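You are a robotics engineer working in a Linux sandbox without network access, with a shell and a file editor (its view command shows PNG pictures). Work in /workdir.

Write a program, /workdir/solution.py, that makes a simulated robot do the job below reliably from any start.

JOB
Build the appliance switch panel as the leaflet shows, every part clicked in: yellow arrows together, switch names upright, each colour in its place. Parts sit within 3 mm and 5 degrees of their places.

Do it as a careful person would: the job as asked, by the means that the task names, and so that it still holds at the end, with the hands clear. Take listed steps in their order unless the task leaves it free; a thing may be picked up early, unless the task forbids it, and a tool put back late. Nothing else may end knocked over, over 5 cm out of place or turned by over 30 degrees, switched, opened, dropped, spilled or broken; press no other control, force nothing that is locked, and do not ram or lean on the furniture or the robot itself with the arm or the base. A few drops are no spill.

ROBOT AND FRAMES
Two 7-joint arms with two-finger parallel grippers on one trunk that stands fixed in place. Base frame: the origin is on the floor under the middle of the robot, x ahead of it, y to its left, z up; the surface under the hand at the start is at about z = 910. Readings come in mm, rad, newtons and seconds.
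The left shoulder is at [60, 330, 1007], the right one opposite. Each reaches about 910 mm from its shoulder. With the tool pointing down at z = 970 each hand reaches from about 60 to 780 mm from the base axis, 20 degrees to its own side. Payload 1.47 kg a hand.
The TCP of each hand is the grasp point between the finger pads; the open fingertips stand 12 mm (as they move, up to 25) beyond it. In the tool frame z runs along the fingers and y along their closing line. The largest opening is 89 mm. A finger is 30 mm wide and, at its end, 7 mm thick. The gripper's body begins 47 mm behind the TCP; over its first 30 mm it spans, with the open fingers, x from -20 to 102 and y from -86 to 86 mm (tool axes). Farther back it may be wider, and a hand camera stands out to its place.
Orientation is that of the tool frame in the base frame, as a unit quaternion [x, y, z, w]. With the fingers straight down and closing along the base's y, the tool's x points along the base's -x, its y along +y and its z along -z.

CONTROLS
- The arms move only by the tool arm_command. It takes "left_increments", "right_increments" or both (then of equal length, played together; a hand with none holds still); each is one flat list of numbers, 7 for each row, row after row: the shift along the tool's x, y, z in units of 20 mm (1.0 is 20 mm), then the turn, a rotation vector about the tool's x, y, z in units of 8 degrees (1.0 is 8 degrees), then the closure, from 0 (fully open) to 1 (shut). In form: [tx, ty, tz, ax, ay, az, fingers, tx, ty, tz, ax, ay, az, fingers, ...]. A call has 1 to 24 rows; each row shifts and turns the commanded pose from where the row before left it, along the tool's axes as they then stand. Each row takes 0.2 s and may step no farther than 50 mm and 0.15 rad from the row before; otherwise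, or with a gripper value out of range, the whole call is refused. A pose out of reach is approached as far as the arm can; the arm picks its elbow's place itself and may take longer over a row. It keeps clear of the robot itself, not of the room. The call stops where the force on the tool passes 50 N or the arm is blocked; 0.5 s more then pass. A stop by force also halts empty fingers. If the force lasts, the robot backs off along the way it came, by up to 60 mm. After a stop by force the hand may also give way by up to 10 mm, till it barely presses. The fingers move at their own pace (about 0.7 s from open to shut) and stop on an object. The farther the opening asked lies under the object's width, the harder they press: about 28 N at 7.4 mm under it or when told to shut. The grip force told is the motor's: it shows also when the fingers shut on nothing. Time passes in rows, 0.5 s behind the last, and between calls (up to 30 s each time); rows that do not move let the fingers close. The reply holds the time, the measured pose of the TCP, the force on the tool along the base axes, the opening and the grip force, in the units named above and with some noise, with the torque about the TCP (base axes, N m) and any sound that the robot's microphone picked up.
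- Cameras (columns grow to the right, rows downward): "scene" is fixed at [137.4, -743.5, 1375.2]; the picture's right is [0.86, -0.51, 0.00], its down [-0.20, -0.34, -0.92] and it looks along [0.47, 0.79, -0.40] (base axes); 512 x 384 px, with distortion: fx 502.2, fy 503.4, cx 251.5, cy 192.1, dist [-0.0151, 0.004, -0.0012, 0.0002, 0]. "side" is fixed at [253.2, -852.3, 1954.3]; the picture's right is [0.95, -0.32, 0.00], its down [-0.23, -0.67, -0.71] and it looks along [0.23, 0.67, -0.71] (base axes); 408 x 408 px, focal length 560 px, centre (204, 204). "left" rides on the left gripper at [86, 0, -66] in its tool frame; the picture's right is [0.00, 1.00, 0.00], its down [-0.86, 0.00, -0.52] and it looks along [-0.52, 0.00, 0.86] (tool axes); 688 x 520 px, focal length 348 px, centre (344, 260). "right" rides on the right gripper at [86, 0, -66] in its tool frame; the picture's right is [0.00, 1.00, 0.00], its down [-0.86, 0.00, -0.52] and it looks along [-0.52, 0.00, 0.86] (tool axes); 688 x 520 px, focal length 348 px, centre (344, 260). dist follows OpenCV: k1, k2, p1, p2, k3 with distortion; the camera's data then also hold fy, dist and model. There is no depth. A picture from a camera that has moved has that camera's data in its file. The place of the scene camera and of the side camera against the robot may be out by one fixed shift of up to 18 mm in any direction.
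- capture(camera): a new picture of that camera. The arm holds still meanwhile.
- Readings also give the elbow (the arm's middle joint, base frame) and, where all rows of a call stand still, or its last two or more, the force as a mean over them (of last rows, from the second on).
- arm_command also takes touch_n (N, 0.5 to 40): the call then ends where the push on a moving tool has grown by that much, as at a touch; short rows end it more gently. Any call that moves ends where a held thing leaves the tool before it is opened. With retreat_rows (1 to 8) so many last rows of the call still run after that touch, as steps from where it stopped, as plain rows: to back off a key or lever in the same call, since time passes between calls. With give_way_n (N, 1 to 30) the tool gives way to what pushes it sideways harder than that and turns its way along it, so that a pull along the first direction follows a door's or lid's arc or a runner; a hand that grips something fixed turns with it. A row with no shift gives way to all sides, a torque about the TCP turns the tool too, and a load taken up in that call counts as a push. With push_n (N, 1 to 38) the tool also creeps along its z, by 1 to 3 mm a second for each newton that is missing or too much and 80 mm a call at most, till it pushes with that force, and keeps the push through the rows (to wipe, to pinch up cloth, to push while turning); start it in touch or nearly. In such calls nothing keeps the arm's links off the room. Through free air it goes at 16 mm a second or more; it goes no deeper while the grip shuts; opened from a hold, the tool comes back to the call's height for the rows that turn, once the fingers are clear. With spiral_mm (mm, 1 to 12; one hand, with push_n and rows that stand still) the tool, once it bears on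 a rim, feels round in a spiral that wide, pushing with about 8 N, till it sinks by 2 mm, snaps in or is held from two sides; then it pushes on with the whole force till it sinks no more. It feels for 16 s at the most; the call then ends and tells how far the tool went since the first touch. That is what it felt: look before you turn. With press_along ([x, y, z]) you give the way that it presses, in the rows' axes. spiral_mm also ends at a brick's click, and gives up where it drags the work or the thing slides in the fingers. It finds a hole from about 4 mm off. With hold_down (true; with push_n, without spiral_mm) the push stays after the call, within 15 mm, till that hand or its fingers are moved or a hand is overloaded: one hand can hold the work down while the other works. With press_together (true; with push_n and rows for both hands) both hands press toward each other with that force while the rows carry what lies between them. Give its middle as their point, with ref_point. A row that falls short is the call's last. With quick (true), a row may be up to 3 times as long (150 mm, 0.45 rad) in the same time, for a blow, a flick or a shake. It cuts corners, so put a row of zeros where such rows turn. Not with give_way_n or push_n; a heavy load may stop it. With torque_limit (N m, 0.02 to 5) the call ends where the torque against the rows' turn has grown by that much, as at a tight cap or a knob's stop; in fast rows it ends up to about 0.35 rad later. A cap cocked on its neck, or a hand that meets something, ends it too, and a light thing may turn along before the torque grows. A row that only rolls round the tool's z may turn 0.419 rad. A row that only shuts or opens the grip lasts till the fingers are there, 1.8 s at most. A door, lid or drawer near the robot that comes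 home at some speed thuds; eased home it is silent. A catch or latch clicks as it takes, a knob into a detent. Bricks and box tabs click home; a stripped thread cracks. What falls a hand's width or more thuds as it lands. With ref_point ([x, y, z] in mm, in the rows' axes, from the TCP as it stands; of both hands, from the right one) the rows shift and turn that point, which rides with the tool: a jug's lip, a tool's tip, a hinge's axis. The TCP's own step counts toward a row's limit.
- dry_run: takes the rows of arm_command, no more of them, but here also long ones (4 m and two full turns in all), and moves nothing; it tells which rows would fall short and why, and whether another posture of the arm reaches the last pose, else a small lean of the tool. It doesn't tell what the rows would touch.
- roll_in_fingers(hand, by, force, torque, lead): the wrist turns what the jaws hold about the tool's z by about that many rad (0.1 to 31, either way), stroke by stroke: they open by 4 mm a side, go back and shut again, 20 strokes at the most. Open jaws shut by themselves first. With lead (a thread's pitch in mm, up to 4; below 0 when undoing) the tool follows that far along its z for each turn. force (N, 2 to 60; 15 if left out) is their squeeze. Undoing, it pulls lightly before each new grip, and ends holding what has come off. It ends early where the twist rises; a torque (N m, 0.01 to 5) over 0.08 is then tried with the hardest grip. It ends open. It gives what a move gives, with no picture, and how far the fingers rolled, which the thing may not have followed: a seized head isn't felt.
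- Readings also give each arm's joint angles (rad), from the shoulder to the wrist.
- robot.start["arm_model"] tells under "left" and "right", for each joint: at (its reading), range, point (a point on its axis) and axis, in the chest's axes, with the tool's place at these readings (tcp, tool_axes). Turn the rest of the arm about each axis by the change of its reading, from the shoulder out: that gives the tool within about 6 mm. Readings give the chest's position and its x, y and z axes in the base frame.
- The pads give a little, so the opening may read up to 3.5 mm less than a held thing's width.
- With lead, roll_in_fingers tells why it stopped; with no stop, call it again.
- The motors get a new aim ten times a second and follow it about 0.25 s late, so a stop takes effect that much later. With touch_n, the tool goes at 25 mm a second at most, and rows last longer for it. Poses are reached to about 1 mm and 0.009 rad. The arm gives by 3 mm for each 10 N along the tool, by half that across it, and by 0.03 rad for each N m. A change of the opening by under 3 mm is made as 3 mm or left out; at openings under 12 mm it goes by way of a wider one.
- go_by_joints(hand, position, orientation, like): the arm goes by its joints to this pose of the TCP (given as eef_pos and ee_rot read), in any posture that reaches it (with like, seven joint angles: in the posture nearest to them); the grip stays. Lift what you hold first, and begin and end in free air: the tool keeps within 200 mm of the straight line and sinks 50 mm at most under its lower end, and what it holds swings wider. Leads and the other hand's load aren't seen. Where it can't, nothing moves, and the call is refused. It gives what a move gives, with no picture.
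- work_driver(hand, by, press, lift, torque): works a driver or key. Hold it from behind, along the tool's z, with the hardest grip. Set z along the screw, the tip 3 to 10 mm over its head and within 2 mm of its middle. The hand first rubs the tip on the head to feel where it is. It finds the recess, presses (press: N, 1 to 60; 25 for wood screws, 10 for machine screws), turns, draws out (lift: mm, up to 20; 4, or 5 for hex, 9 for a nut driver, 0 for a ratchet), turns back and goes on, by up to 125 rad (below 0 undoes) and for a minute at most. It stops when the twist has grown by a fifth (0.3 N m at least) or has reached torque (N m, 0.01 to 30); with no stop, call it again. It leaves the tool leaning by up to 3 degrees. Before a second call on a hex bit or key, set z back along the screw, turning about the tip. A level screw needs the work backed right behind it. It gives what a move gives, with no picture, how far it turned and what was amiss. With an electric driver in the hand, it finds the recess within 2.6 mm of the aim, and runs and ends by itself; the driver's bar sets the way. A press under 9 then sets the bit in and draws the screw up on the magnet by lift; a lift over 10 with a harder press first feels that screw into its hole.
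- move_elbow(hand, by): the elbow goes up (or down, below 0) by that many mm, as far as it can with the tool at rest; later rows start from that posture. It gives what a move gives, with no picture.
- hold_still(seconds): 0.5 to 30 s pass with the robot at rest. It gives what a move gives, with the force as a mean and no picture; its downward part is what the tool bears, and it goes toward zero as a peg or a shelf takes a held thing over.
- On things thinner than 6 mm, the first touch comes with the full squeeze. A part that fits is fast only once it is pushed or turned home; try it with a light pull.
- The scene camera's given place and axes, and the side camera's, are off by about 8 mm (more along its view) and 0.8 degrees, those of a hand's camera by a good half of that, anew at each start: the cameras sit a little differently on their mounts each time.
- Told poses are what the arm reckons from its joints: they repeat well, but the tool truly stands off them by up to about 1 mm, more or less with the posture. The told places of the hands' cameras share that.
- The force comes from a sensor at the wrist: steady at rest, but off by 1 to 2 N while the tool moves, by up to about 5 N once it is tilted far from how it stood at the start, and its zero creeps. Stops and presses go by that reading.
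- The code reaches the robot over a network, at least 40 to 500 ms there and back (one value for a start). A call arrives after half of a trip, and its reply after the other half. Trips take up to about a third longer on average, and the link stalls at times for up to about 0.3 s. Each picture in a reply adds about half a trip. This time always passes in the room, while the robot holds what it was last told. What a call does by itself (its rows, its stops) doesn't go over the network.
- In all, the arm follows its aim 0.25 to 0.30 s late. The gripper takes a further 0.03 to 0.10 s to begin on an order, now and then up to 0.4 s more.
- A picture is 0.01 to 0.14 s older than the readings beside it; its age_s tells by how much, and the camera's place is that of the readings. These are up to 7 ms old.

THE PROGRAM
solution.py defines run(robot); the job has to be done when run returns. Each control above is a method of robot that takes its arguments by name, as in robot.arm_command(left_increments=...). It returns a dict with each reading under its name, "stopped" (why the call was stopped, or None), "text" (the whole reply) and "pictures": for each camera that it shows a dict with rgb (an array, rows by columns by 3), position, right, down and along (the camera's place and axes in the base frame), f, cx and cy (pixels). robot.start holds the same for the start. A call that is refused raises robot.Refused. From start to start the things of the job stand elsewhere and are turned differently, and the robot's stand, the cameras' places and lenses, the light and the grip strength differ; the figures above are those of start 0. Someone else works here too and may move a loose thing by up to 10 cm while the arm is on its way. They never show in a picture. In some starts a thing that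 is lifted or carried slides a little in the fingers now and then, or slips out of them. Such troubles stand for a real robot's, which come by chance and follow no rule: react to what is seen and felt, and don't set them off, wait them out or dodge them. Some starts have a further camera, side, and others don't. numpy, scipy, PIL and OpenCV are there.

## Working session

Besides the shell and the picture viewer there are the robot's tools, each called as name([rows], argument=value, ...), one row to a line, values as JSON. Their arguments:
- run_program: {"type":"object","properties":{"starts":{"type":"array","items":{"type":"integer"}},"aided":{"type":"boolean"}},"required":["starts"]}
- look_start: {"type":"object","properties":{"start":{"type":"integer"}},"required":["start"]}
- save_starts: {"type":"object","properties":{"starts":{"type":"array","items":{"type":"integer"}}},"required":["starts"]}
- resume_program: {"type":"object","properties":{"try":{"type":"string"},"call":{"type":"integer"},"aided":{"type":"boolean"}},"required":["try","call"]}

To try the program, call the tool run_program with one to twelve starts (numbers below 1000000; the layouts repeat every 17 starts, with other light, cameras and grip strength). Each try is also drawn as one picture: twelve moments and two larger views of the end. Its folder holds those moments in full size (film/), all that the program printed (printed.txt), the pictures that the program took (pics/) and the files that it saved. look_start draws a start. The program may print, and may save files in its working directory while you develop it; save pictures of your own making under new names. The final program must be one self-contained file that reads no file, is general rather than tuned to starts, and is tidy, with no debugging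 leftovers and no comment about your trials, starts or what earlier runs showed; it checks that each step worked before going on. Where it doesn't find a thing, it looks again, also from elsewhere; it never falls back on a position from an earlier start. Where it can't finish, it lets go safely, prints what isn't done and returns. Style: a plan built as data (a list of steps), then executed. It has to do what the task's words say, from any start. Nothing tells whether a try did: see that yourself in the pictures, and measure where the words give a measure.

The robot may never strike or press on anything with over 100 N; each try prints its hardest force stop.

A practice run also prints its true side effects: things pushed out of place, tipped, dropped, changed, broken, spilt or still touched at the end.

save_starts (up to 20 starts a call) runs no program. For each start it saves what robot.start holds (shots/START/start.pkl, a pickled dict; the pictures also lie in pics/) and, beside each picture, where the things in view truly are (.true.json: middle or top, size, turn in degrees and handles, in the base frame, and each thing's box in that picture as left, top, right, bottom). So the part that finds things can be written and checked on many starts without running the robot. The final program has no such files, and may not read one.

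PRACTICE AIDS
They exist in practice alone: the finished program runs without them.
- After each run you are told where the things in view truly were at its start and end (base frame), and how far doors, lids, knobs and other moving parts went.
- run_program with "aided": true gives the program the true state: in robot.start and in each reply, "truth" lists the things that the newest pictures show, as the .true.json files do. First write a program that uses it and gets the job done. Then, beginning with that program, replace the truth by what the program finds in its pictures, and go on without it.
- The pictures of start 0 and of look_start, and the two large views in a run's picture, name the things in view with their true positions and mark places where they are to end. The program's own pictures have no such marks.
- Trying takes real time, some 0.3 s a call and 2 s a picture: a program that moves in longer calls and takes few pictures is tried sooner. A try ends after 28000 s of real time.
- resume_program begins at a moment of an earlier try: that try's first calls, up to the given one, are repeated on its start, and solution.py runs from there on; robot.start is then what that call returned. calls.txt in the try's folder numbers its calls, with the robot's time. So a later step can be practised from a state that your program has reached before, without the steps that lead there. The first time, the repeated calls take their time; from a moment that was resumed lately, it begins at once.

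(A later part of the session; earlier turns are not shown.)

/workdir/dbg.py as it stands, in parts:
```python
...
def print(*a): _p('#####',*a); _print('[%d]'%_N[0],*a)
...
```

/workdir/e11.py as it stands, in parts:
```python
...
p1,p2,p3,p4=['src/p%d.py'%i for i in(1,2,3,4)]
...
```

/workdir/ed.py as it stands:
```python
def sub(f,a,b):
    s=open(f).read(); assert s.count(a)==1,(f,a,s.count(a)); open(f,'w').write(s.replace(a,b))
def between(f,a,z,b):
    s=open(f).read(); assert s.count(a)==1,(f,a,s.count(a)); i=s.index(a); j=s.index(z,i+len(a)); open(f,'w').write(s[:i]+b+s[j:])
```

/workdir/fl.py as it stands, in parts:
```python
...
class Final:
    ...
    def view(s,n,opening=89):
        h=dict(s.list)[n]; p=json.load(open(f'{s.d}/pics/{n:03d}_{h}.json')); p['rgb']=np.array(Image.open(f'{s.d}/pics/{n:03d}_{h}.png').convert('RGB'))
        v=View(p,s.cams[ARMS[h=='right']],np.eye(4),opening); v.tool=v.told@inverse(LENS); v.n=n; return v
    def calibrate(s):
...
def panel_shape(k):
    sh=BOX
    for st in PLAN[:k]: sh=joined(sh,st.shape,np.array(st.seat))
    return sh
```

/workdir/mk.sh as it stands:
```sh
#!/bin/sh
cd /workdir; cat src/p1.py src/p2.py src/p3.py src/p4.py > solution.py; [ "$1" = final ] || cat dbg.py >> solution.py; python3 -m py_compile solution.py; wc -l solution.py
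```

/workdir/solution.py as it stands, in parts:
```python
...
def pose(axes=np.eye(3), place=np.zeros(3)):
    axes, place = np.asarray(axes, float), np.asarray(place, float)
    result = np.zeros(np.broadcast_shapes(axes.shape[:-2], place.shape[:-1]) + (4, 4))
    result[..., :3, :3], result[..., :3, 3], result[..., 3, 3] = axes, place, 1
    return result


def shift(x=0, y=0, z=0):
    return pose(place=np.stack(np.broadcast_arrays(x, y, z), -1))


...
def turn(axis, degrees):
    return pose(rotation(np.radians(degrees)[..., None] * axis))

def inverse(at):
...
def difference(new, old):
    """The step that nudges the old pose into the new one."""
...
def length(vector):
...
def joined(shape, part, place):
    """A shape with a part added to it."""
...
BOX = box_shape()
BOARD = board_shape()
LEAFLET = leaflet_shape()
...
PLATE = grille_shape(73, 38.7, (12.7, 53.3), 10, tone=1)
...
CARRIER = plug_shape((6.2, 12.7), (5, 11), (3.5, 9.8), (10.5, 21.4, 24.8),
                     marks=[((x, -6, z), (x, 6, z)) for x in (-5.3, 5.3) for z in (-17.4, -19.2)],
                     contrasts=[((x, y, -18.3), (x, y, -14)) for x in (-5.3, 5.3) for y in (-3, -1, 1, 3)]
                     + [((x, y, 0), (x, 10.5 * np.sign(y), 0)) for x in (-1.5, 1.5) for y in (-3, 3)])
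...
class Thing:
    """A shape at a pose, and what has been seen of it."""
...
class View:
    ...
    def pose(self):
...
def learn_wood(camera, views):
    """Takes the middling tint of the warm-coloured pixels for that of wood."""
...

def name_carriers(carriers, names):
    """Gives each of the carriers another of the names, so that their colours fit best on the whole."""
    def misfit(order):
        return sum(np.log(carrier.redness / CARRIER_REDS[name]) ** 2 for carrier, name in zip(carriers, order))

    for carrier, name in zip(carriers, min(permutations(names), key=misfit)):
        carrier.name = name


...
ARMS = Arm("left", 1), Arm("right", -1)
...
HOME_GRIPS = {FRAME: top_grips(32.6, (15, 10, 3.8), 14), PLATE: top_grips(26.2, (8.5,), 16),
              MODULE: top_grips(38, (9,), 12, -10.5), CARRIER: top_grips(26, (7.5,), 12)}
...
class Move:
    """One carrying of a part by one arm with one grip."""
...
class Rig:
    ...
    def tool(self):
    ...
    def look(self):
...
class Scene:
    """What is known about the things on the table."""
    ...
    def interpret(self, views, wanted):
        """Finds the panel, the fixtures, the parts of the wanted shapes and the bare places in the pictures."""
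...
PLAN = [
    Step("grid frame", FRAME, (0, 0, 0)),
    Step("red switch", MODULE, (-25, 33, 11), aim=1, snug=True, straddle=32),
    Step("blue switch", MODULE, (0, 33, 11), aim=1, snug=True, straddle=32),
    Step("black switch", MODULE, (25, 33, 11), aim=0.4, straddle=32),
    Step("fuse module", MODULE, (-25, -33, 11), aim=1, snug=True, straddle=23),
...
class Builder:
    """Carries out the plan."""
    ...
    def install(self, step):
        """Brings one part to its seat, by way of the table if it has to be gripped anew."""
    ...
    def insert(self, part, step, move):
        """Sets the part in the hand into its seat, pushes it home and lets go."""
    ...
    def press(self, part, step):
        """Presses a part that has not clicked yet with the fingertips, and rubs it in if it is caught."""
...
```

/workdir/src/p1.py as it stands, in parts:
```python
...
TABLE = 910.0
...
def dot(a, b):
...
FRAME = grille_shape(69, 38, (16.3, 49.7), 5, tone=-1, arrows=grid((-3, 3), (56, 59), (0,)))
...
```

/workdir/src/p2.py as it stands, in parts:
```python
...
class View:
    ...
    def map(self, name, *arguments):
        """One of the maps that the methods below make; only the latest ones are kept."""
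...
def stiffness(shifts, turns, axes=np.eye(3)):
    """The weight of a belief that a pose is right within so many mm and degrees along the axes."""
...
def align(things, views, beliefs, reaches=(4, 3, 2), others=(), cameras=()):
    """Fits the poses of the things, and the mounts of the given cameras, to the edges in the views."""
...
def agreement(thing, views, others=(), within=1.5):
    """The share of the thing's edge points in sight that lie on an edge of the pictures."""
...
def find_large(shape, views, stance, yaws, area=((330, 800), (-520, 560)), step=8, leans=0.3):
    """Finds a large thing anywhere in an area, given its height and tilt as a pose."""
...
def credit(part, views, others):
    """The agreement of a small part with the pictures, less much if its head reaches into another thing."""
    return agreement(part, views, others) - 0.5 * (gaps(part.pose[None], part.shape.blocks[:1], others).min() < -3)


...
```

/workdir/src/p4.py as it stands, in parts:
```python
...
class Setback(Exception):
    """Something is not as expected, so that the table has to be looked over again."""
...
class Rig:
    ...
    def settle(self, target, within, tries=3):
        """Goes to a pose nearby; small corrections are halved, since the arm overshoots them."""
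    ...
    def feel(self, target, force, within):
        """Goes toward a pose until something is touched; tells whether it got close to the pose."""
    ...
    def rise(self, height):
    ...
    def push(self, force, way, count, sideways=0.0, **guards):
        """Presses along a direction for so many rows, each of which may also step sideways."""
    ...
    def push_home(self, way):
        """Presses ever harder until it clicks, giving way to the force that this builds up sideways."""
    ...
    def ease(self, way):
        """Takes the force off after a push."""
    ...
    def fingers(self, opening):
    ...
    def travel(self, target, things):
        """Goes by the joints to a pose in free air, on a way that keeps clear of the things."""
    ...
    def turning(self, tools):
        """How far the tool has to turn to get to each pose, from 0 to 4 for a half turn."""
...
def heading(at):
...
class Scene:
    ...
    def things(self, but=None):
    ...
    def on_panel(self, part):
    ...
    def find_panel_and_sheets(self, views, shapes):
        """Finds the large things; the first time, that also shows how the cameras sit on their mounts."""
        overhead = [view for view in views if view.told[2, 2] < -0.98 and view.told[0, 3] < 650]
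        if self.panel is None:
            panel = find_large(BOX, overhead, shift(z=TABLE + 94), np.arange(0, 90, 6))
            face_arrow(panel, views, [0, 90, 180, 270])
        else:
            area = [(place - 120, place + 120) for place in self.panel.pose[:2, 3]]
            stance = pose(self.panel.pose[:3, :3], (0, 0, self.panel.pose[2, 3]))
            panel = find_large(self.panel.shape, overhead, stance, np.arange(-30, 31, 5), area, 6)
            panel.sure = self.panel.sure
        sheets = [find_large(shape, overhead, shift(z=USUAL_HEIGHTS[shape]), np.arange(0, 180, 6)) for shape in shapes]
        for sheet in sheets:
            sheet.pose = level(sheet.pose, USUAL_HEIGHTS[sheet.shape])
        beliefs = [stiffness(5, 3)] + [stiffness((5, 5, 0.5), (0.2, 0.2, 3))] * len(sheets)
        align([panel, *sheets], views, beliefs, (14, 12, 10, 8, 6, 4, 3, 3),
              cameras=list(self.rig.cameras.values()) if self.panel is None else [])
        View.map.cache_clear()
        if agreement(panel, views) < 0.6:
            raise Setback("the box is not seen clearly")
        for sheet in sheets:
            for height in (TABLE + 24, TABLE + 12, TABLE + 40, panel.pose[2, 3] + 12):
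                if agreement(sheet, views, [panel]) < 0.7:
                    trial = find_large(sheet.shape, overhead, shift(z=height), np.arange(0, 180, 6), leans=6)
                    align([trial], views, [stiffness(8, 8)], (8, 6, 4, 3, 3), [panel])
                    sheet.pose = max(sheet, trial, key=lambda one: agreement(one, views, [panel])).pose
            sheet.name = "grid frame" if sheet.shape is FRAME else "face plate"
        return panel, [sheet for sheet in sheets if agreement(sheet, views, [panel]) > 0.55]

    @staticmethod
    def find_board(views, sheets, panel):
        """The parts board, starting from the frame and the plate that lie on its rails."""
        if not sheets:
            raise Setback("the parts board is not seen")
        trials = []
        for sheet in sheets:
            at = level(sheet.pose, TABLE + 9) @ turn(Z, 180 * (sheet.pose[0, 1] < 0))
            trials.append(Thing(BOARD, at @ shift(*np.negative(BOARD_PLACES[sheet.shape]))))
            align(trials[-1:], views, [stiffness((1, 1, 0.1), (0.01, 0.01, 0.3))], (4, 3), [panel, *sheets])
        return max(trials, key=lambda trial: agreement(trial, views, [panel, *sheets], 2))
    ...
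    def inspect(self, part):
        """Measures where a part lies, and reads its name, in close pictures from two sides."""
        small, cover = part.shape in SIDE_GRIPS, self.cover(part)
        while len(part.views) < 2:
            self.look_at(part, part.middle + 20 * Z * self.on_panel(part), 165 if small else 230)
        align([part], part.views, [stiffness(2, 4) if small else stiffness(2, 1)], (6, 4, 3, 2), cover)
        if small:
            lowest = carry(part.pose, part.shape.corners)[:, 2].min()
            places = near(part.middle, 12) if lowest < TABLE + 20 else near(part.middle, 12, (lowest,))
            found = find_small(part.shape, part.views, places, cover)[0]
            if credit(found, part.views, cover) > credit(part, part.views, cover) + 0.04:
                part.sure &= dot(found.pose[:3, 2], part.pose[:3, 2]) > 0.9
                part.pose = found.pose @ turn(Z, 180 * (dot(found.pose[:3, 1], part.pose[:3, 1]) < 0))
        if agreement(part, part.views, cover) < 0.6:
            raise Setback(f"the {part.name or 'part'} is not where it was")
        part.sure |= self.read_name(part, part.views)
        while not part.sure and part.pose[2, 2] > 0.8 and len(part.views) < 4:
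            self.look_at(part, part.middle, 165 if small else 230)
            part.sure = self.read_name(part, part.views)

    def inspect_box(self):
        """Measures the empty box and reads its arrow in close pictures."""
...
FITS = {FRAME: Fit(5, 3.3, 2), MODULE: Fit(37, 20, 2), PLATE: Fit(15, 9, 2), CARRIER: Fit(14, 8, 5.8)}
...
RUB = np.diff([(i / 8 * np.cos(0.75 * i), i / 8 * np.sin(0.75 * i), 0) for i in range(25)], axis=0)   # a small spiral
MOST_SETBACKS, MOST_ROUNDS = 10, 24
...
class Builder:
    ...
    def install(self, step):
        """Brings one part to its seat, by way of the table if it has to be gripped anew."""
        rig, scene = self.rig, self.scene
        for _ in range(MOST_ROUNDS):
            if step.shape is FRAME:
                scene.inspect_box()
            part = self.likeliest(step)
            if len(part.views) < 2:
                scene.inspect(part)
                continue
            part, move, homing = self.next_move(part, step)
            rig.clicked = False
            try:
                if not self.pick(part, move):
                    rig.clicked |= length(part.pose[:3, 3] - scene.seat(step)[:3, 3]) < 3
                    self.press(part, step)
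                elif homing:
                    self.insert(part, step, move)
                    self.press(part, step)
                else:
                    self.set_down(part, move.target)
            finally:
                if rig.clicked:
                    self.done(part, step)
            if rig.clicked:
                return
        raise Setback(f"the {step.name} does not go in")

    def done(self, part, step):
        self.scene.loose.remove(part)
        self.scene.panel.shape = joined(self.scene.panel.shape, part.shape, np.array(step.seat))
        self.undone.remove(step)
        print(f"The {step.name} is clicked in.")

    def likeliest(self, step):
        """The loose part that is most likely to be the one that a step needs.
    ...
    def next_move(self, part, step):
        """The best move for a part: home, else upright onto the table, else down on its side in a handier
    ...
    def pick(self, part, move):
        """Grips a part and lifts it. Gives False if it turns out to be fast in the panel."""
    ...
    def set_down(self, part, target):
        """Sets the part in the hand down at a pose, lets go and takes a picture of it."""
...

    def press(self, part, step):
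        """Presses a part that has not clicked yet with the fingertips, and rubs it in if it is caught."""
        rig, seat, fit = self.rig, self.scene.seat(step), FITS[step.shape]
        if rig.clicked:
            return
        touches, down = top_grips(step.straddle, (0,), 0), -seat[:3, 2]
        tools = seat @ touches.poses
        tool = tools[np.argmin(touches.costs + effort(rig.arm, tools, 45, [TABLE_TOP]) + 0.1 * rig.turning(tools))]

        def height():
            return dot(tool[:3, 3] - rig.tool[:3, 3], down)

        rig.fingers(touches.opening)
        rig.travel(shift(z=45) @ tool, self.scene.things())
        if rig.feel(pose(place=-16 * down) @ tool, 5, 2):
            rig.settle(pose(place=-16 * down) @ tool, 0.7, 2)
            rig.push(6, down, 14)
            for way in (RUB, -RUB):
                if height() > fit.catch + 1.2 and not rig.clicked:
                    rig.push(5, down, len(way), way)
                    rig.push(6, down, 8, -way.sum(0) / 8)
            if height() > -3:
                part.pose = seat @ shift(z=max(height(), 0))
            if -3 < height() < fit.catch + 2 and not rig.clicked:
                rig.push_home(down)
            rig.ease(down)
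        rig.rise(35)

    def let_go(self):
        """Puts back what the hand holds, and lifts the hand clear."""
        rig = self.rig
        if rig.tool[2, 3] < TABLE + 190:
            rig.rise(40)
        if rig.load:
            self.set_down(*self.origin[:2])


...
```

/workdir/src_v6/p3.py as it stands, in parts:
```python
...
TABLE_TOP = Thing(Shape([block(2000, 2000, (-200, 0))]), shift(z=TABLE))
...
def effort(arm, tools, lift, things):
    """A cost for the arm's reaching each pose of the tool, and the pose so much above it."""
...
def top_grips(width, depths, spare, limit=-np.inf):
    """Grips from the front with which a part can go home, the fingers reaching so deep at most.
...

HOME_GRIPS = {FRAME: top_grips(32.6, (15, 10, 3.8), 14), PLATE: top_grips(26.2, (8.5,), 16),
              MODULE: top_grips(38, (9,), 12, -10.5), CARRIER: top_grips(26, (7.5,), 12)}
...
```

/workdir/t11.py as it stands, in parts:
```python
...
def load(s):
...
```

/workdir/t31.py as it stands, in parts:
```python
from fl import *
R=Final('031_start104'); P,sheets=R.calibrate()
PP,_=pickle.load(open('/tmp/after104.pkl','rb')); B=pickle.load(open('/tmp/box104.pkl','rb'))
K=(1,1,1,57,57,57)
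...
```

View /tmp/a.png

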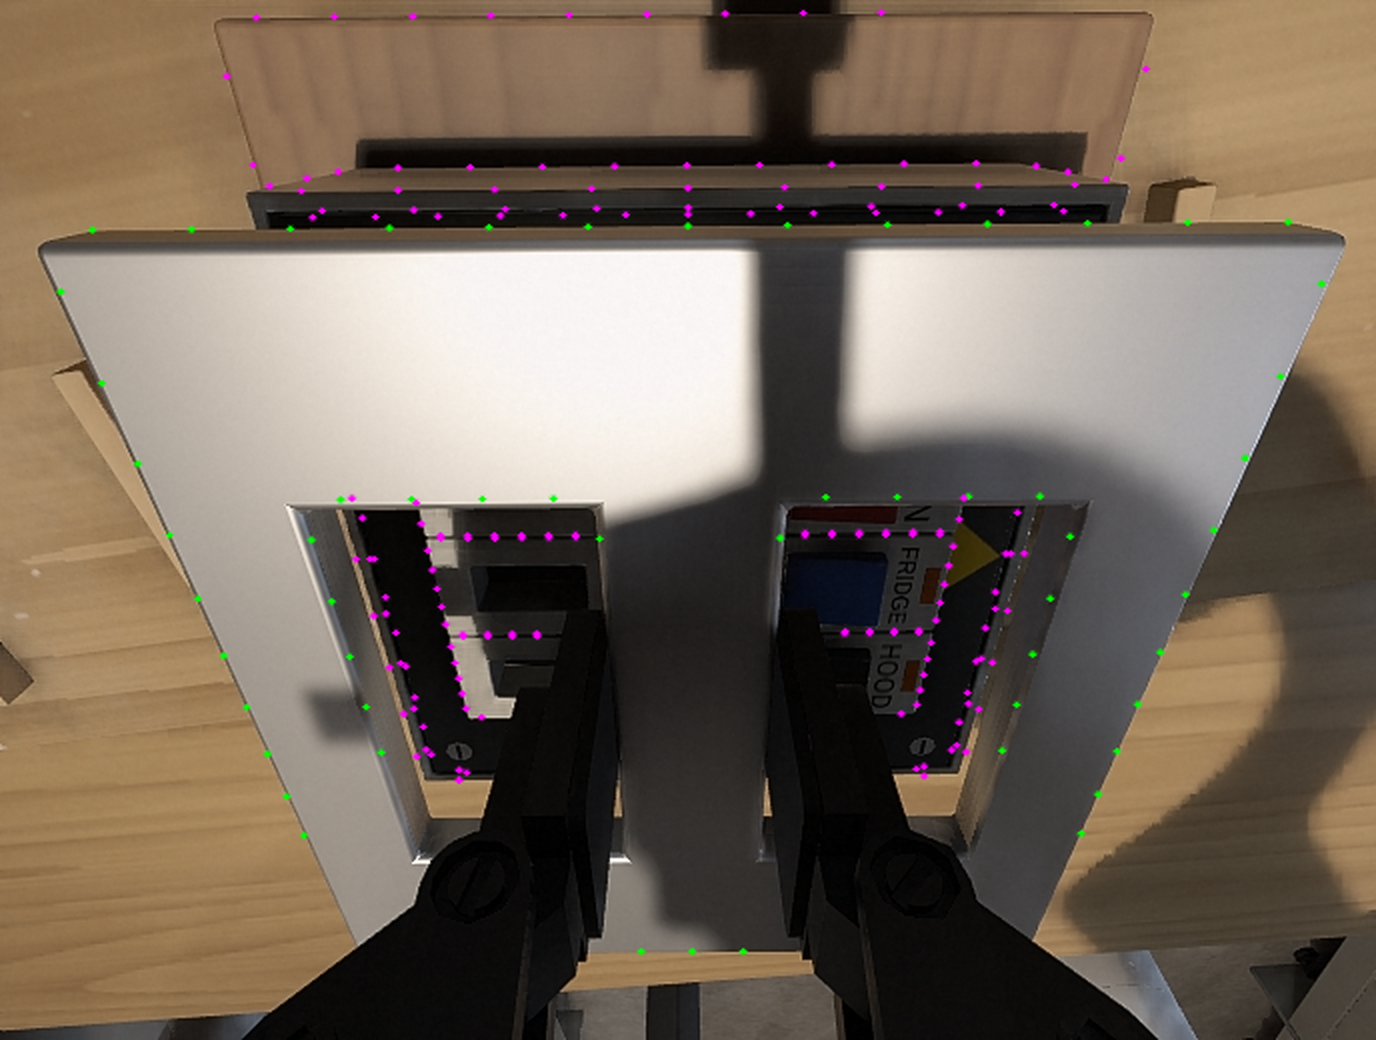

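```bash
cd /workdir && export OMP_NUM_THREADS=1 OPENBLAS_NUM_THREADS=1 && cat > t32.py <<'EOF'
from fl import *
R=Final('031_start104'); V=[R.view(n) for n,h in R.list[:24]]
for c in R.cams.values(): learn_wood(c,[v for v in V if v.camera is c])
class G: cameras=R.cams
S=Scene(G,list(PLAN)); S.interpret(V,[x.shape for x in PLAN])
PP,_=pickle.load(open('/tmp/after104.pkl','rb'))
v=R.view(702,24); g=HOME_GRIPS[PLATE].poses; K=(1,1,1,57,57,57)
best=min(g,key=lambda G:min(length(difference(PP@shift(0,0,45)@w@G,v.tool)*K) for w in turn(Z,[0,180])))
target=v.tool@inverse(best)@shift(0,0,-35)
panel=min([target@w@shift(0,0,-10) for w in turn(Z,[0,180])],key=lambda T:length(difference(T,PP)*K))
st=dict(cams=[(c.mount.tolist(),c.wood_tint.tolist(),float(c.wood_light)) for c in R.cams.values()],panel=panel.tolist(),target=target.tolist(),grip=best.tolist(),
  fixtures=[f.pose.tolist() for f in S.fixtures],spots=S.spots.round(1).tolist(),carriers=[(p.pose.tolist(),p.name,float(p.redness or 0)) for p in S.loose if p.shape is CARRIER],plate=[p.pose.tolist() for p in S.loose if p.shape is PLATE][0])
open('st104.py','w').write('\n_ST='+repr(st)+'\n'); print(len(st['carriers']))
EOF
python3 t32.py
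cat > rs_base.py <<'EOF'
def _setup(robot):
    b=Builder(robot); rig,sc=b.rig,b.scene; A=np.array
    for c,x in zip(rig.cameras.values(),_ST['cams']): c.mount,c.wood_tint,c.wood_light=A(x[0]),A(x[1],np.float32),np.float32(x[2])
    sh=BOX
    for st in PLAN[:7]: sh=joined(sh,st.shape,A(st.seat))
    sc.panel=Thing(sh,A(_ST['panel']),sure=True); sc.fixtures=[Thing(BOARD,A(_ST['fixtures'][0])),Thing(LEAFLET,A(_ST['fixtures'][1]))]; sc.spots=A(_ST['spots'])
    plate=Thing(PLATE,A(_ST['plate']),'face plate',True); sc.loose=[plate]+[Thing(CARRIER,A(p),n,redness=r or None) for p,n,r in _ST['carriers']]
    del b.undone[:7]; rig.arm=ARMS[1]; rig.asked[rig.arm]=0; rig.load=Thing(PLATE,inverse(A(_ST['grip']))); b.origin=(plate,plate.pose,HOME_GRIPS[PLATE])
    return b,plate,Move(ARMS[1],HOME_GRIPS[PLATE],A(_ST['grip']),A(_ST['target']),0)
def _truth(b,tag):
    v=b.rig.look(); T={x['name']:x for x in v.truth}
    box=[x for k,x in T.items() if 'back box' in k]; pl=[x for k,x in T.items() if 'plate' in k]
    if box and pl:
        d=np.array(pl[0]['centre'])-box[0]['centre']; print(tag,'plate-box',(b.scene.panel.pose[:3,:3].T@d).round(2).tolist(),'tilt',pl[0]['tilt'],'yaw',pl[0]['yaw'],box[0]['yaw'],'box',box[0]['centre'],'est',b.scene.panel.pose[:3,3])
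    else: print(tag,list(T))
EOF
cat > rs1.py <<'EOF'
def _run(robot):
    b,plate,move=_setup(robot); step=PLAN[7]
    _truth(b,'held'); b.insert(plate,step,move); _truth(b,'released')
    b.press(plate,step); _truth(b,'pressed'); print('clicked',b.rig.clicked)
EOF
./mk.sh; cat st104.py rs_base.py rs1.py >> solution.py; python3 -m py_compile solution.py
```

```text
3
1866 solution.py
```

resume_program(try="031_start104", call=643, aided=true)

```text
start 104: the program ran to its end; ended at 1295 s after 26 calls; force stops 0; side effects: none; picture: runs/032_start104/film.png
truly, at the start (base frame, mm): back box block middle [563.0, -89.0, 961.0], turned 174.0 degrees; grid frame middle [537.0, 141.0, 935.0], turned -88.0 degrees; red switch module middle [722.0, 179.0, 929.0], turned 2.0 degrees; blue switch module middle [721.0, -110.0, 931.0], turned 95.0 degrees; black switch module middle [676.0, 122.0, 931.0], turned 15.0 degrees; fuse module middle [682.0, -219.0, 937.0], turned -88.0 degrees; fuse module middle [666.0, -267.0, 931.0], turned 16.0 degrees; fuse module middle [741.0, -342.0, 929.0], turned 2.0 degrees; face plate middle [554.0, -284.0, 938.0], turned -88.0 degrees; brown fuse carrier middle [626.0, 334.0, 917.0], turned 71.0 degrees; black fuse carrier middle [655.0, 380.0, 917.0], turned 2.0 degrees; red fuse carrier middle [646.0, 244.0, 926.0], turned -57.0 degrees; switch parts board middle [585.0, -68.0, 921.0], turned -88.0 degrees
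truly, at the end (base frame, mm): back box block middle [562.0, -89.0, 961.0], turned 174.0 degrees; grid frame middle [562.0, -89.0, 1002.0], turned 174.0 degrees; red switch module middle [583.0, -124.0, 998.0], turned 174.0 degrees; blue switch module middle [558.0, -121.0, 998.0], turned 174.0 degrees; black switch module middle [533.0, -119.0, 998.0], turned 174.0 degrees; fuse module middle [590.0, -59.0, 997.0], turned -6.0 degrees; fuse module middle [565.0, -56.0, 997.0], turned -6.0 degrees; fuse module middle [540.0, -53.0, 997.0], turned -6.0 degrees; face plate middle [562.0, -89.0, 1009.0], turned -7.0 degrees; brown fuse carrier middle [626.0, 334.0, 917.0], turned 71.0 degrees; black fuse carrier middle [655.0, 380.0, 917.0], turned 2.0 degrees; red fuse carrier middle [647.0, 244.0, 926.0], turned -57.0 degrees; switch parts board middle [586.0, -67.0, 921.0], turned -88.0 degrees; switch leaflet middle [897.0, -101.0, 1043.0], turned -93.0 degrees
[1] held plate-box [0.13, -0.45, 83.0] tilt 1 yaw -6.0 174.0 box [561.0, -89.0, 961.0] est [ 561.5  -88.  1003.9]
[12] released plate-box [0.33, -1.62, 59.01] tilt 0 yaw -6.0 174.0 box [561.0, -89.0, 961.0] est [ 561.2  -88.  1004. ]
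[26] pressed plate-box [0.1, 0.3, 48.0] tilt 0 yaw -7.0 174.0 box [562.0, -89.0, 961.0] est [ 561.2  -88.  1004. ]
[26] clicked True
MB 147 cpu 3 calls [26, 4] real 2115
```

```bash
cd /workdir; cat runs/032_start104/dbg.txt
```

```text
1975     c1 PIC 0
1975 ##### held plate-box [0.13, -0.45, 83.0] tilt 1 yaw -6.0 174.0 box [561.0, -89.0, 961.0] est [ 561.5  -88.  1003.9]
1975 insert face plate face plate
1977     c2 r go_   [ 561.   -87.9 1064.6] F [-0.2  0.5 -1.8] o 26.1   dq 0.03
1978     c3 PIC 1
1978   hold [-0.4 -0.1 -0.3 -0.3 -0.4 -0.2] agr 0.88 TRUE face plate d[-0.3  0.1 -1.4] tilt 1/1 yaw -6.1/-6.0
1979   panel [-0.3 -0.   0.1  0.   0.1  0.3] agr 0.95 TRUE back box block d[0.1 0.7 0.5] tilt 0/0 yaw 174.0/174.0
1984     c4 r arm 2  [ 562.2  -88.6 1049.5] F [-1.   0.4 -2. ] o 26.1   
1985     c5 r arm 1  [ 561.7  -86.9 1049.1] F [-0.5  0.6 -1.9] o 26.1   
1988     c6 r arm 1  [ 562.   -88.3 1049.2] F [-0.4  0.5 -2.2] o 26.1   
1990     c7 r arm 1  [ 561.   -87.9 1048.6] F [-0.6  0.7 -1.9] o 26.1   
2003     c8 r arm 15 {'push_n': 5} [ 561.5  -87.1 1040.4] F [0.7 1.6 3.3] o 26.1   
2010     c9 r arm 5 {'push_n': 1} [ 561.4  -87.3 1040.5] F [ 2.   2.7 -0.1] o 26.1   
2015     c10 r arm 2  [ 560.6  -87.5 1041.2] F [-2.1  1.5  2.2] o 32.3   
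2019     c11 r arm 3  [ 560.6  -88.4 1069.9] F [-0.7  0.7 -0.6] o 32.7   
2020     c12 PIC 2
2020 ##### released plate-box [0.33, -1.62, 59.01] tilt 0 yaw -6.0 174.0 box [561.0, -89.0, 961.0] est [ 561.2  -88.  1004. ]
2020 press face plate face plate
2023     c13 r arm 2  [ 560.7  -88.5 1070.1] F [-0.8  0.7 -0.5] o 0.0   
2025     c14 r go_   [ 561.3  -87.7 1082.9] F [-0.2  0.6 -0.2] o 0.0   dq 0.05
2031     c15 r arm 12 {'touch_n': 5} [ 561.3  -87.8 1054.6] F [-0.8  0.6 -0.3] o 0.0   
2048     c16 r arm 14 {'push_n': 6} [ 561.4  -87.6 1049.5] F [-2.2 -0.3  5.3] o 0.0   
2077     c17 r arm 24 {'push_n': 5} [ 563.   -90.1 1044. ] F [-0.1  0.6 -1.8] o 0.0   
2083     c18 r arm 8 {'push_n': 6} [ 562.4  -88.6 1039.5] F [ 0.  -0.8  6.6] o 0.0   
2086     c19 r arm 5 {'push_n': 8} [ 562.2  -88.6 1039.5] F [ 0.  -1.5  7.8] o 0.0   
2090     c20 r arm 5 {'push_n': 13} [ 562.5  -88.5 1039.4] F [-2.2 -1.9 13.6] o 0.0   
2095     c21 r arm 5 {'push_n': 18} [ 562.3  -88.6 1039.3] F [-1.  -1.9 18.5] o 0.0   
2101     c22 r arm 5 {'push_n': 22} [ 562.2  -88.6 1039.1] F [-0.8 -1.6 21.9] o 0.0   
2106     c23 r arm 5 {'push_n': 26} [ 562.4  -89.1 1038.6] F [-2.3 -1.8 26.8] o 0.0  ['heard: snap'] 
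2111     c24 r arm 5 {'push_n': 1} [ 560.8  -89.2 1038.6] F [0.7 0.7 1.2] o 0.0   
2114     c25 r arm 3  [ 560.4  -89.5 1072.2] F [-0.4  0.5 -0.6] o 0.0   
2115     c26 PIC 3
2115 ##### pressed plate-box [0.1, 0.3, 48.0] tilt 0 yaw -7.0 174.0 box [562.0, -89.0, 961.0] est [ 561.2  -88.  1004. ]
2115 ##### clicked True
```

```bash
cd /workdir && export OMP_NUM_THREADS=1 OPENBLAS_NUM_THREADS=1 && cat > e40.py <<'EOF'
from ed import *
sub('src/p3.py','PLATE: top_grips(26.2, (8.5,), 16)','PLATE: top_grips(26.2, (8.5, 4.5), 16)')
f='src/p4.py'
between(f,'''        if agreement(panel, views) < 0.6:
            raise Setback("the box is not seen clearly")
        for sheet in sheets:''','''
    @staticmethod
    def find_board''','''        for sheet in sheets:
            for height in (TABLE + 24, TABLE + 12, TABLE + 40, panel.pose[2, 3] + 10, panel.pose[2, 3] + 21):
                if agreement(sheet, views, [panel]) < 0.7:
                    trial = find_large(sheet.shape, overhead, shift(z=height), np.arange(0, 180, 6), leans=6)
                    align([trial], views, [stiffness(8, 8)], (8, 6, 4, 3, 3), [panel])
                    sheet.pose = max(sheet, trial, key=lambda one: agreement(one, views, [panel])).pose
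            sheet.name = "grid frame" if sheet.shape is FRAME else "face plate"
        sheets = [sheet for sheet in sheets if agreement(sheet, views, [panel]) > 0.55]
        align([panel], views, [stiffness(5, 3)], (8, 6, 4, 3, 3), sheets)
        if agreement(panel, views, sheets) < 0.6:
            raise Setback("the box is not seen clearly")
        return panel, sheets
''')
sub(f,'''        align([part], part.views, [stiffness(2, 4) if small else stiffness(2, 1)], (6, 4, 3, 2), cover)
''','''        align([part], part.views, [stiffness(2, 4) if small else stiffness(2, 1)], (6, 4, 3, 2), cover)
        if not small and self.on_panel(part):
            align([part, self.panel], part.views, [stiffness(2, 1)] * 2, (8, 6, 4, 3, 2))
''')
between(f,'''        """Brings one part to its seat, by way of the table if it has to be gripped anew."""''','''    def done(self''','''        """Gets one part into its seat. A plate that lies just beside it is by turns slid in and gripped anew."""
        rig, scene, sliding = self.rig, self.scene, False
        for _ in range(MOST_ROUNDS):
            if step.shape is FRAME:
                scene.inspect_box()
            part = self.likeliest(step)
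            if len(part.views) < 2:
                scene.inspect(part)
                continue
            miss = (scene.seat(step) - part.pose)[:3, 3] * (1, 1, 0)
            rig.clicked, sliding = False, step.shape is PLATE and length(miss) < 8 and not sliding
            try:
                if sliding or self.bring(part, step):
                    self.press(part, step, miss * sliding)
            finally:
                if rig.clicked:
                    self.done(part, step)
            if rig.clicked:
                return
        raise Setback(f"the {step.name} does not go in")

    def bring(self, part, step):
        """Makes the next move for a part, to its seat or by way of the table; tells whether it is at its seat."""
        part, move, homing = self.next_move(part, step)
        if not self.pick(part, move):
            self.rig.clicked |= length(part.pose[:3, 3] - self.scene.seat(step)[:3, 3]) < 3
            return True
        if homing:
            self.insert(part, step, move)
        else:
            self.set_down(part, move.target)
        return homing

''')
between(f,'''    def press(self, part, step):''','''    def let_go''','''    def press(self, part, step, miss):
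        """Presses a part that has not clicked yet with the fingertips.

        If it is caught, they slide it as far as it was seen to miss its seat, and then rub it in.
        """
        rig, seat, fit = self.rig, self.scene.seat(step), FITS[step.shape]
        if rig.clicked:
            return
        touches, down, part.views = top_grips(step.straddle, (0,), 0), -seat[:3, 2], []
        tools = seat @ touches.poses
        tool = tools[np.argmin(touches.costs + effort(rig.arm, tools, 45, [TABLE_TOP]) + 0.1 * rig.turning(tools))]

        def height():
            return dot(tool[:3, 3] - rig.tool[:3, 3], down)

        def caught():
            return height() > fit.catch + 1.2 and not rig.clicked

        rig.fingers(touches.opening)
        rig.travel(shift(z=45) @ tool, self.scene.things())
        if rig.feel(pose(place=-16 * down) @ tool, 5, 2):
            rig.settle(pose(place=-16 * down) @ tool, 0.7, 2)
            rig.push(6, down, 14)
            if caught() and miss.any():
                rig.push(6, down, 24, np.outer(np.arange(24) < 10, miss / 10))
            for way in (RUB, -RUB):
                if caught():
                    rig.push(5, down, len(way), way)
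                    rig.push(6, down, 8, -way.sum(0) / 8)
            if height() > -3:
                part.pose = seat @ shift(z=max(height(), 0))
            if -3 < height() < fit.catch + 2 and not rig.clicked:
                rig.push_home(down)
            rig.ease(down)
        rig.rise(35)

''')
EOF
python3 e40.py && cat > t33.py <<'EOF'
from fl import *
R=Final('031_start104'); R.calibrate(); PP,PL=pickle.load(open('/tmp/after104.pkl','rb')); K=(1,1,1,57,57,57)
L=[n for n,h in R.list if n>=727]; print(len(L))
for k in map(int,sys.argv[1:]):
    t0=time.time(); V=[R.view(n) for n in L[28*k:28*k+28]]
    class G: cameras=R.cams
    S=Scene(G,list(PLAN[7:])); S.panel=Thing(panel_shape(7),PP@shift(1,1,0),sure=True)
    try:
        panel,sheets=S.find_panel_and_sheets(V,[PLATE])
        print(k,'panel',difference(panel.pose,PP)*K,'%.2f'%agreement(panel,V,sheets),[(s.pose[:3,3]-PL[:3,3],round(heading(s.pose)%180,1),round(agreement(s,V,[panel]),2)) for s in sheets],'%.0fs'%(time.time()-t0),flush=True)
    except Setback as e: print(k,e)
EOF
nproc; (python3 t33.py 0 1 2 & python3 t33.py 3 4 5 & python3 t33.py 6 7 8 & wait)
```

```text
1
252
0 panel [-0.3  0.4 -0.6 -0.4 -0.4  0.1] 0.94 [(array([-0. ,  0.6,  0.1]), np.float64(173.8), np.float64(0.78))] 29s
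252
6 panel [-0.2  0.4 -0.7 -0.3 -0.5  0.1] 0.94 [(array([ 0.9,  0.4, -0.8]), np.float64(174.0), np.float64(0.74))] 30s
252
3 the box is not seen clearly
4 the box is not seen clearly
5 the box is not seen clearly
1 the box is not seen clearly
2 the box is not seen clearly
7 the box is not seen clearly
8 panel [-0.3  0.3 -0.6 -0.4 -0.3  0.1] 0.93 [(array([ 0.3,  0.6, -0.4]), np.float64(174.4), np.float64(0.77))] 22s
```

```bash
cd /workdir && export OMP_NUM_THREADS=1 OPENBLAS_NUM_THREADS=1 && cat > t34.py <<'EOF'
from fl import *
R=Final('031_start104'); R.calibrate(); PP,PL=pickle.load(open('/tmp/after104.pkl','rb')); K=(1,1,1,57,57,57)
L=[n for n,h in R.list if n>=727]
_fl=rl.find_large; _al=rl.align
def show(t): return (difference(t.pose,PP)*K) if t.shape is not PLATE else np.r_[t.pose[:3,3]-PL[:3,3],heading(t.pose)%90]
def fl_(*a,**k):
    r=_fl(*a,**k); print('  large',r.shape is PLATE,show(r)); return r
def al_(things,*a,**k):
    _al(things,*a,**k); print('  align',[(show(t),round(float(agreement(t,a[0],[x for x in things if x is not t])),2)) for t in things])
rl.find_large=fl_; rl.align=al_
for k in map(int,sys.argv[1:]):
    t0=time.time(); V=[R.view(n) for n in L[28*k:28*k+28]]
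    class G: cameras=R.cams
    S=Scene(G,list(PLAN[7:])); S.panel=Thing(panel_shape(7),PP@shift(1,1,0),sure=True)
    try:
        panel,sheets=S.find_panel_and_sheets(V,[PLATE]); print(k,'ok')
    except Setback as e: print(k,e)
EOF
python3 t34.py 1 2 3
```

```text
  large False [ 0.1 -0.5  2.   0.   0.1  0.1]
  large True [ -3.9 -24.2 -75.2  83. ]
  align [(array([-0.2,  0.3, -0.4, -0.4, -0.4,  0.2]), 0.55), (array([ -4.1, -26.3, -81.6,  84.1]), 0.72)]
  align [(array([-0.2,  0.3, -0.5, -0.5, -0.4,  0.1]), 0.56)]
1 the box is not seen clearly
  large False [ 0.   0.2  0.6 -0.5 -0.1 -0.4]
  large True [ 22.1 -27.8 -76.9  82.3]
  align [(array([-0.1,  0.2, -0.4, -0.6, -0.3,  0.2]), 0.55), (array([ 22. , -29. , -81.5,  84.1]), 0.63)]
  large True [  4.3 -11.8 -97.5  87.1]
  align [(array([  4.3, -11.8, -97.5,  87.1]), 0.34)]
  large True [   5.7   15.1 -107.1   84.4]
  align [(array([   5.7,   15.1, -107.1,   84.4]), 0.28)]
  large True [ -5.9  -6.1 -76.1  83. ]
  align [(array([ -5.7,  -6.1, -75.6,  83.8]), 0.33)]
  align [(array([-0.2,  0.2, -0.5, -0.5, -0.3,  0.2]), 0.56)]
2 the box is not seen clearly
  large False [-0.3  0.8  1.5 -0.3 -0.   0. ]
  large True [ 23.9  -4.5 -87.7  84.1]
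  align [(array([-0.3,  0.4, -0.5, -0.3, -0.3,  0.1]), 0.57), (array([ 23.9,  -4.5, -81.5,  84.1]), 0.0)]
  large True [ 26.9  -4.5 -92.5  83.5]
  align [(array([ 27.7,  -4.6, -96.2,  83.8]), 0.27)]
  align [(array([-0.3,  0.4, -0.5, -0.2, -0.3,  0.1]), 0.57)]
3 the box is not seen clearly
```

```bash
cd /workdir && export OMP_NUM_THREADS=1 OPENBLAS_NUM_THREADS=1 && cat > e41.py <<'EOF'
from ed import *
f='src/p4.py'
sub(f,'if agreement(sheet, views, [panel]) < 0.7:','if credit(sheet, views, [panel]) < 0.7:')
sub(f,'key=lambda one: agreement(one, views, [panel])).pose','key=lambda one: credit(one, views, [panel])).pose')
sub(f,'if agreement(sheet, views, [panel]) > 0.55]','if credit(sheet, views, [panel]) > 0.55]')
sub('src/p2.py','"""The agreement of a small part with the pictures, less much if its head reaches into another thing."""','"""The agreement of a part with the pictures, less much if its head or bar reaches into another thing."""')
EOF
python3 e41.py; python3 t33.py 0 1 2 3 4 5 6 7 8
```

```text
252
0 panel [-0.3  0.4 -0.6 -0.4 -0.4  0.1] 0.94 [(array([-0. ,  0.6,  0.1]), np.float64(173.8), np.float64(0.78))] 18s
1 the box is not seen clearly
2 panel [-0.2  0.3 -0.6 -0.4 -0.3  0.1] 0.96 [(array([ 1. ,  0.5, -0.5]), np.float64(174.0), np.float64(0.81))] 20s
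3 panel [-0.3  0.3 -0.5 -0.3 -0.4  0.1] 0.93 [(array([-0.4,  1. , -0.5]), np.float64(173.9), np.float64(0.81))] 19s
4 panel [-0.2  0.3 -0.5 -0.4 -0.3  0.1] 0.94 [(array([-0.9,  0.7, -0.6]), np.float64(173.8), np.float64(0.78))] 20s
5 the box is not seen clearly
6 panel [-0.2  0.4 -0.7 -0.3 -0.5  0.1] 0.94 [(array([ 0.4,  0.6, -0.4]), np.float64(173.8), np.float64(0.73))] 21s
7 panel [-0.2  0.3 -0.6 -0.3 -0.3  0.2] 0.93 [(array([ 0.8,  0.6, -1.3]), np.float64(173.5), np.float64(0.72))] 22s
8 panel [-0.3  0.3 -0.6 -0.4 -0.3  0.1] 0.93 [(array([ 1. ,  0.3, -0.3]), np.float64(173.7), np.float64(0.77))] 21s
```

```bash
cd /workdir && export OMP_NUM_THREADS=1 OPENBLAS_NUM_THREADS=1 && python3 t34.py 1 5
```

```text
  large False [ 0.1 -0.5  2.   0.   0.1  0.1]
  large True [ -3.9 -24.2 -75.2  83. ]
  align [(array([-0.2,  0.3, -0.4, -0.4, -0.4,  0.2]), 0.55), (array([ -4.1, -26.3, -81.6,  84.1]), 0.72)]
  large True [  9.2  -9.8 -95.5  84.3]
  align [(array([  9.2,  -9.8, -95.5,  84.3]), 0.31)]
  large True [   8.3  -25.7 -105.7   83.6]
  align [(array([   8.5,  -23.5, -106.2,   83.8]), 0.32)]
  large True [ -6.2 -23.7 -78.9  85.5]
  align [(array([ -6.2, -24.1, -78. ,  84.4]), 0.36)]
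  large True [ 1.1 -0.5 -1.4 84.5]
  align [(array([ 0.9,  0.6, -0.3, 84.1]), 0.81)]
  align [(array([-0.2,  0.3, -0.6, -0.4, -0.4,  0.1]), 0.55)]
1 ok
  large False [-0.2  0.2  2.8  0.5  0.4  0.3]
  large True [ -4.8 -23.9 -77.9  83.6]
  align [(array([-0.1,  0.2, -0.4, -0.4, -0.4,  0.2]), 0.55), (array([ -5. , -26.2, -81.3,  84.4]), 0.81)]
  large True [ -3.7 -25.7 -83.3  81.5]
  align [(array([ -3.8, -25.8, -83.8,  82.8]), 0.33)]
  large True [  10.1  -26.1 -105.9   84.9]
  align [(array([  10.4,  -23.5, -106.7,   83.7]), 0.34)]
  large True [ -5.1 -23.7 -79.5  84.8]
  align [(array([ -5.1, -23.5, -80. ,  84.6]), 0.37)]
  large True [ 0.1  0.8 -0.9 83.4]
  align [(array([ 0.2,  0.7,  0.2, 83.9]), 0.78)]
  align [(array([-0.2,  0.2, -0.5, -0.3, -0.4,  0.1]), 0.56)]
5 ok
```

```bash
cd /workdir && export OMP_NUM_THREADS=1 OPENBLAS_NUM_THREADS=1 && sed -i 's/heading(t.pose)%90/heading(t.pose)%180/' t34.py && python3 t34.py 0 1 | tail -16
```

```text
  align [(array([  4.8,  -5.3, -95.8,  83.9]), 0.3)]
  large True [  4.7  -2.3 -76.6  85.2]
  align [(array([  4.7,  -2.3, -76.6,  85.2]), 0.25)]
  large True [  0.3  -0.8  -0.3 173.5]
  align [(array([ -0. ,   0.6,   0.1, 173.8]), 0.78)]
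  align [(array([-0.3,  0.4, -0.6, -0.4, -0.4,  0.1]), 0.55)]
0 ok
  large False [-0.2  0.2  2.8  0.5  0.4  0.3]
  large True [ 28.7 -27.6 -76.  172.3]
  align [(array([-0.2,  0.3, -0.4, -0.4, -0.4,  0.2]), 0.55), (array([ 30.1, -29.8, -81.5, 174. ]), 0.7)]
  large True [ 10.1 -10.5 -96.8  83.8]
  align [(array([ 10.1, -10.5, -96.8,  83.8]), 0.3)]
  large True [  10.1  -25.8 -106.7   86.2]
  align [(array([  10.3,  -23.6, -107. ,   83.7]), 0.33)]
  align [(array([-0.2,  0.3, -0.5, -0.5, -0.4,  0.1]), 0.56)]
1 the box is not seen clearly
```

```bash
cd /workdir && export OMP_NUM_THREADS=1 OPENBLAS_NUM_THREADS=1 && cat > e42.py <<'EOF'
from ed import *
f='src/p4.py'
sub(f,'if credit(sheet, views, [panel]) < 0.7:','if agreement(sheet, views) < 0.7:')
sub(f,'key=lambda one: credit(one, views, [panel])).pose','key=lambda one: agreement(one, views)).pose')
sub(f,'if credit(sheet, views, [panel]) > 0.55]','if agreement(sheet, views) > 0.55]')
sub('src/p2.py','"""The agreement of a part with the pictures, less much if its head or bar reaches into another thing."""','"""The agreement of a small part with the pictures, less much if its head reaches into another thing."""')
EOF
python3 e42.py; cat > t35.py <<'EOF'
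from fl import *
for d in sys.argv[1:]:
    R=Final(d); V=[R.view(n) for n,h in R.list[:24]]
    for c in R.cams.values(): learn_wood(c,[v for v in V if v.camera is c])
    class G: cameras=R.cams
    S=Scene(G,list(PLAN)); t0=time.time(); panel,sheets=S.find_panel_and_sheets(V,[FRAME,PLATE])
    print(d,panel.pose[:3,3],'%.2f'%agreement(panel,V,sheets),[(round(float(agreement(s,V)),2),round(float(agreement(s,V,[panel])),2)) for s in sheets],'%.0fs'%(time.time()-t0),flush=True)
EOF
python3 t35.py 031_start10{2,3,4,5,6,7} 029_start{69,72,73,75,79,81,82,83}; python3 t33.py 0 1 2 3 4 5 6 7 8
```

```text
031_start102 [ 476.1  -39.3 1004. ] 0.88 [(0.82, 0.82), (0.88, 0.89)] 7s
031_start103 [ 600.8  -66.  1003.2] 0.95 [(0.99, 0.99), (0.8, 0.8)] 7s
031_start104 [ 562.8  -88.  1003.5] 0.94 [(1.0, 1.0), (0.92, 0.92)] 7s
031_start105 [ 454.7   23.1 1002.3] 0.96 [(0.98, 0.98), (0.97, 0.97)] 7s
031_start106 [ 535.5   86.3 1004.1] 0.93 [(0.97, 0.97), (0.83, 0.85)] 7s
031_start107 [ 472.7  -68.2 1004.3] 0.93 [(0.99, 0.99), (0.88, 0.88)] 7s
029_start69 [ 600.5  -66.1 1004.1] 0.93 [(0.98, 0.98), (0.91, 0.91)] 7s
029_start72 [ 536.7   87.3 1004.3] 0.97 [(1.0, 1.0), (0.91, 0.94)] 7s
029_start73 [ 473.2  -68.5 1003.7] 0.94 [(0.99, 0.99), (0.95, 0.96)] 6s
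029_start75 [ 590.8  -19.6 1004.3] 0.96 [(0.99, 0.99), (0.9, 0.9)] 7s
029_start79 [ 523.2   67.5 1003.5] 0.96 [(0.96, 0.96), (0.89, 0.89)] 6s
029_start81 [ 580.7  100.1 1003.1] 0.97 [(0.99, 0.99), (0.91, 0.93)] 7s
029_start82 [ 628.2  -62.3 1003.4] 0.92 [(0.99, 0.99), (0.89, 0.89)] 7s
029_start83 [ 571.2  -59.  1003.9] 0.93 [(0.99, 0.99), (0.85, 0.85)] 7s
252
0 panel [-0.3  0.4 -0.6 -0.4 -0.4  0.1] 0.94 [(array([-0. ,  0.6,  0.1]), np.float64(173.8), np.float64(0.78))] 21s
1 panel [-0.2  0.3 -0.6 -0.4 -0.4  0.1] 0.95 [(array([0.1, 0.6, 0.3]), np.float64(173.7), np.float64(0.77))] 21s
2 panel [-0.2  0.3 -0.6 -0.4 -0.3  0.1] 0.96 [(array([ 0.8,  0.5, -0.1]), np.float64(174.0), np.float64(0.83))] 19s
3 panel [-0.3  0.4 -0.5 -0.3 -0.3  0.1] 0.94 [(array([-0.2,  0.9,  0.1]), np.float64(174.1), np.float64(0.77))] 19s
4 panel [-0.3  0.3 -0.6 -0.4 -0.4  0.2] 0.95 [(array([ 1.1,  0.3, -0.8]), np.float64(173.8), np.float64(0.76))] 19s
5 panel [-0.2  0.2 -0.5 -0.3 -0.5  0.1] 0.95 [(array([-0.2,  0.5,  0.1]), np.float64(173.8), np.float64(0.8))] 21s
6 panel [-0.2  0.4 -0.7 -0.3 -0.5  0.1] 0.94 [(array([-0.7,  0.7, -0.9]), np.float64(173.6), np.float64(0.71))] 20s
7 panel [-0.2  0.3 -0.6 -0.3 -0.3  0.2] 0.94 [(array([ 0.9,  0.6, -0.5]), np.float64(174.1), np.float64(0.78))] 20s
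8 panel [-0.3  0.3 -0.6 -0.4 -0.3  0.1] 0.93 [(array([ 0.9,  0.5, -0.1]), np.float64(173.8), np.float64(0.78))] 20s
```

```bash
cd /workdir && cat > rs2.py <<'EOF'
def _run(robot):
    b,plate,move=_setup(robot); step=PLAN[7]
    ta=Builder.take_aim; n=[0]
    def aim(self,seat):
        ta(self,seat); n[0]+=1
        if n[0]<=2: self.rig.load.pose=self.rig.load.pose@shift(*[(2.5,-2.5),(-2,3.5)][n[0]-1])@turn(Z,(1.5,0)[n[0]-1])
    Builder.take_aim=aim
    b.insert(plate,step,move); _truth(b,'released')
    pr=Builder.press; k=[0]
    def press(self,part,step,miss):
        k[0]+=1; print('press',k[0],miss)
        if k[0]<=2:
            part.views=[]; part.pose=self.scene.seat(step)@shift(z=11); _truth(b,'skipped'); return
        pr(self,part,step,miss); _truth(b,'pressed')
    Builder.press=press
    plate.pose=b.scene.seat(step)@shift(z=11)
    b.install(step); print('undone',len(b.undone))
EOF
./mk.sh; cat st104.py rs_base.py rs2.py >> solution.py; python3 -m py_compile solution.py
```

```text
1884 solution.py
```

resume_program(try="031_start104", call=643, aided=true)

```text
start 104: the program ran to its end; ended at 1360 s after 64 calls; force stops 0; side effects: none; picture: runs/033_start104/film.png
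truly, at the start (base frame, mm): back box block middle [563.0, -89.0, 961.0], turned 174.0 degrees; grid frame middle [537.0, 141.0, 935.0], turned -88.0 degrees; red switch module middle [722.0, 179.0, 929.0], turned 2.0 degrees; blue switch module middle [721.0, -110.0, 931.0], turned 95.0 degrees; black switch module middle [676.0, 122.0, 931.0], turned 15.0 degrees; fuse module middle [682.0, -219.0, 937.0], turned -88.0 degrees; fuse module middle [666.0, -267.0, 931.0], turned 16.0 degrees; fuse module middle [741.0, -342.0, 929.0], turned 2.0 degrees; face plate middle [554.0, -284.0, 938.0], turned -88.0 degrees; brown fuse carrier middle [626.0, 334.0, 917.0], turned 71.0 degrees; black fuse carrier middle [655.0, 380.0, 917.0], turned 2.0 degrees; red fuse carrier middle [646.0, 244.0, 926.0], turned -57.0 degrees; switch parts board middle [585.0, -68.0, 921.0], turned -88.0 degrees
truly, at the end (base frame, mm): back box block middle [562.0, -89.0, 961.0], turned 174.0 degrees; grid frame middle [562.0, -89.0, 1002.0], turned 174.0 degrees; red switch module middle [583.0, -124.0, 998.0], turned 174.0 degrees; blue switch module middle [558.0, -122.0, 998.0], turned 174.0 degrees; black switch module middle [533.0, -119.0, 998.0], turned 174.0 degrees; fuse module middle [590.0, -59.0, 997.0], turned -6.0 degrees; fuse module middle [565.0, -56.0, 997.0], turned -6.0 degrees; fuse module middle [540.0, -53.0, 997.0], turned -6.0 degrees; face plate middle [562.0, -89.0, 1009.0], turned -6.0 degrees; brown fuse carrier middle [626.0, 334.0, 917.0], turned 71.0 degrees; black fuse carrier middle [655.0, 380.0, 917.0], turned 2.0 degrees; red fuse carrier middle [647.0, 244.0, 926.0], turned -57.0 degrees; switch parts board middle [586.0, -68.0, 921.0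], turned -88.0 degrees; switch leaflet middle [897.0, -101.0, 1043.0], turned -93.0 degrees
[11] released plate-box [1.51, -3.53, 59.02] tilt 0 yaw -7.0 174.0 box [561.0, -89.0, 961.0] est [ 561.3  -87.9 1003.9]
[16] press 1 [ 2.4 -3.4 -0. ]
[17] skipped plate-box [1.84, -3.78, 58.99] tilt 0 yaw -7.0 174.0 box [561.0, -89.0, 961.0] est [ 561.2  -88.4 1004.1]
[41] press 2 [ 0. -0. -0.]
[42] skipped plate-box [0.87, -3.99, 58.99] tilt 0 yaw -6.0 174.0 box [561.0, -89.0, 961.0] est [ 561.   -88.1 1003.9]
[48] press 3 [ 0.9 -3.6 -0. ]
[64] pressed plate-box [0.15, -0.29, 48.0] tilt 0 yaw -6.0 174.0 box [562.0, -89.0, 961.0] est [ 561.   -88.3 1004.2]
[64] The face plate is clicked in.
[64] undone 3
MB 193 cpu 3 calls [64, 13] real 234
```

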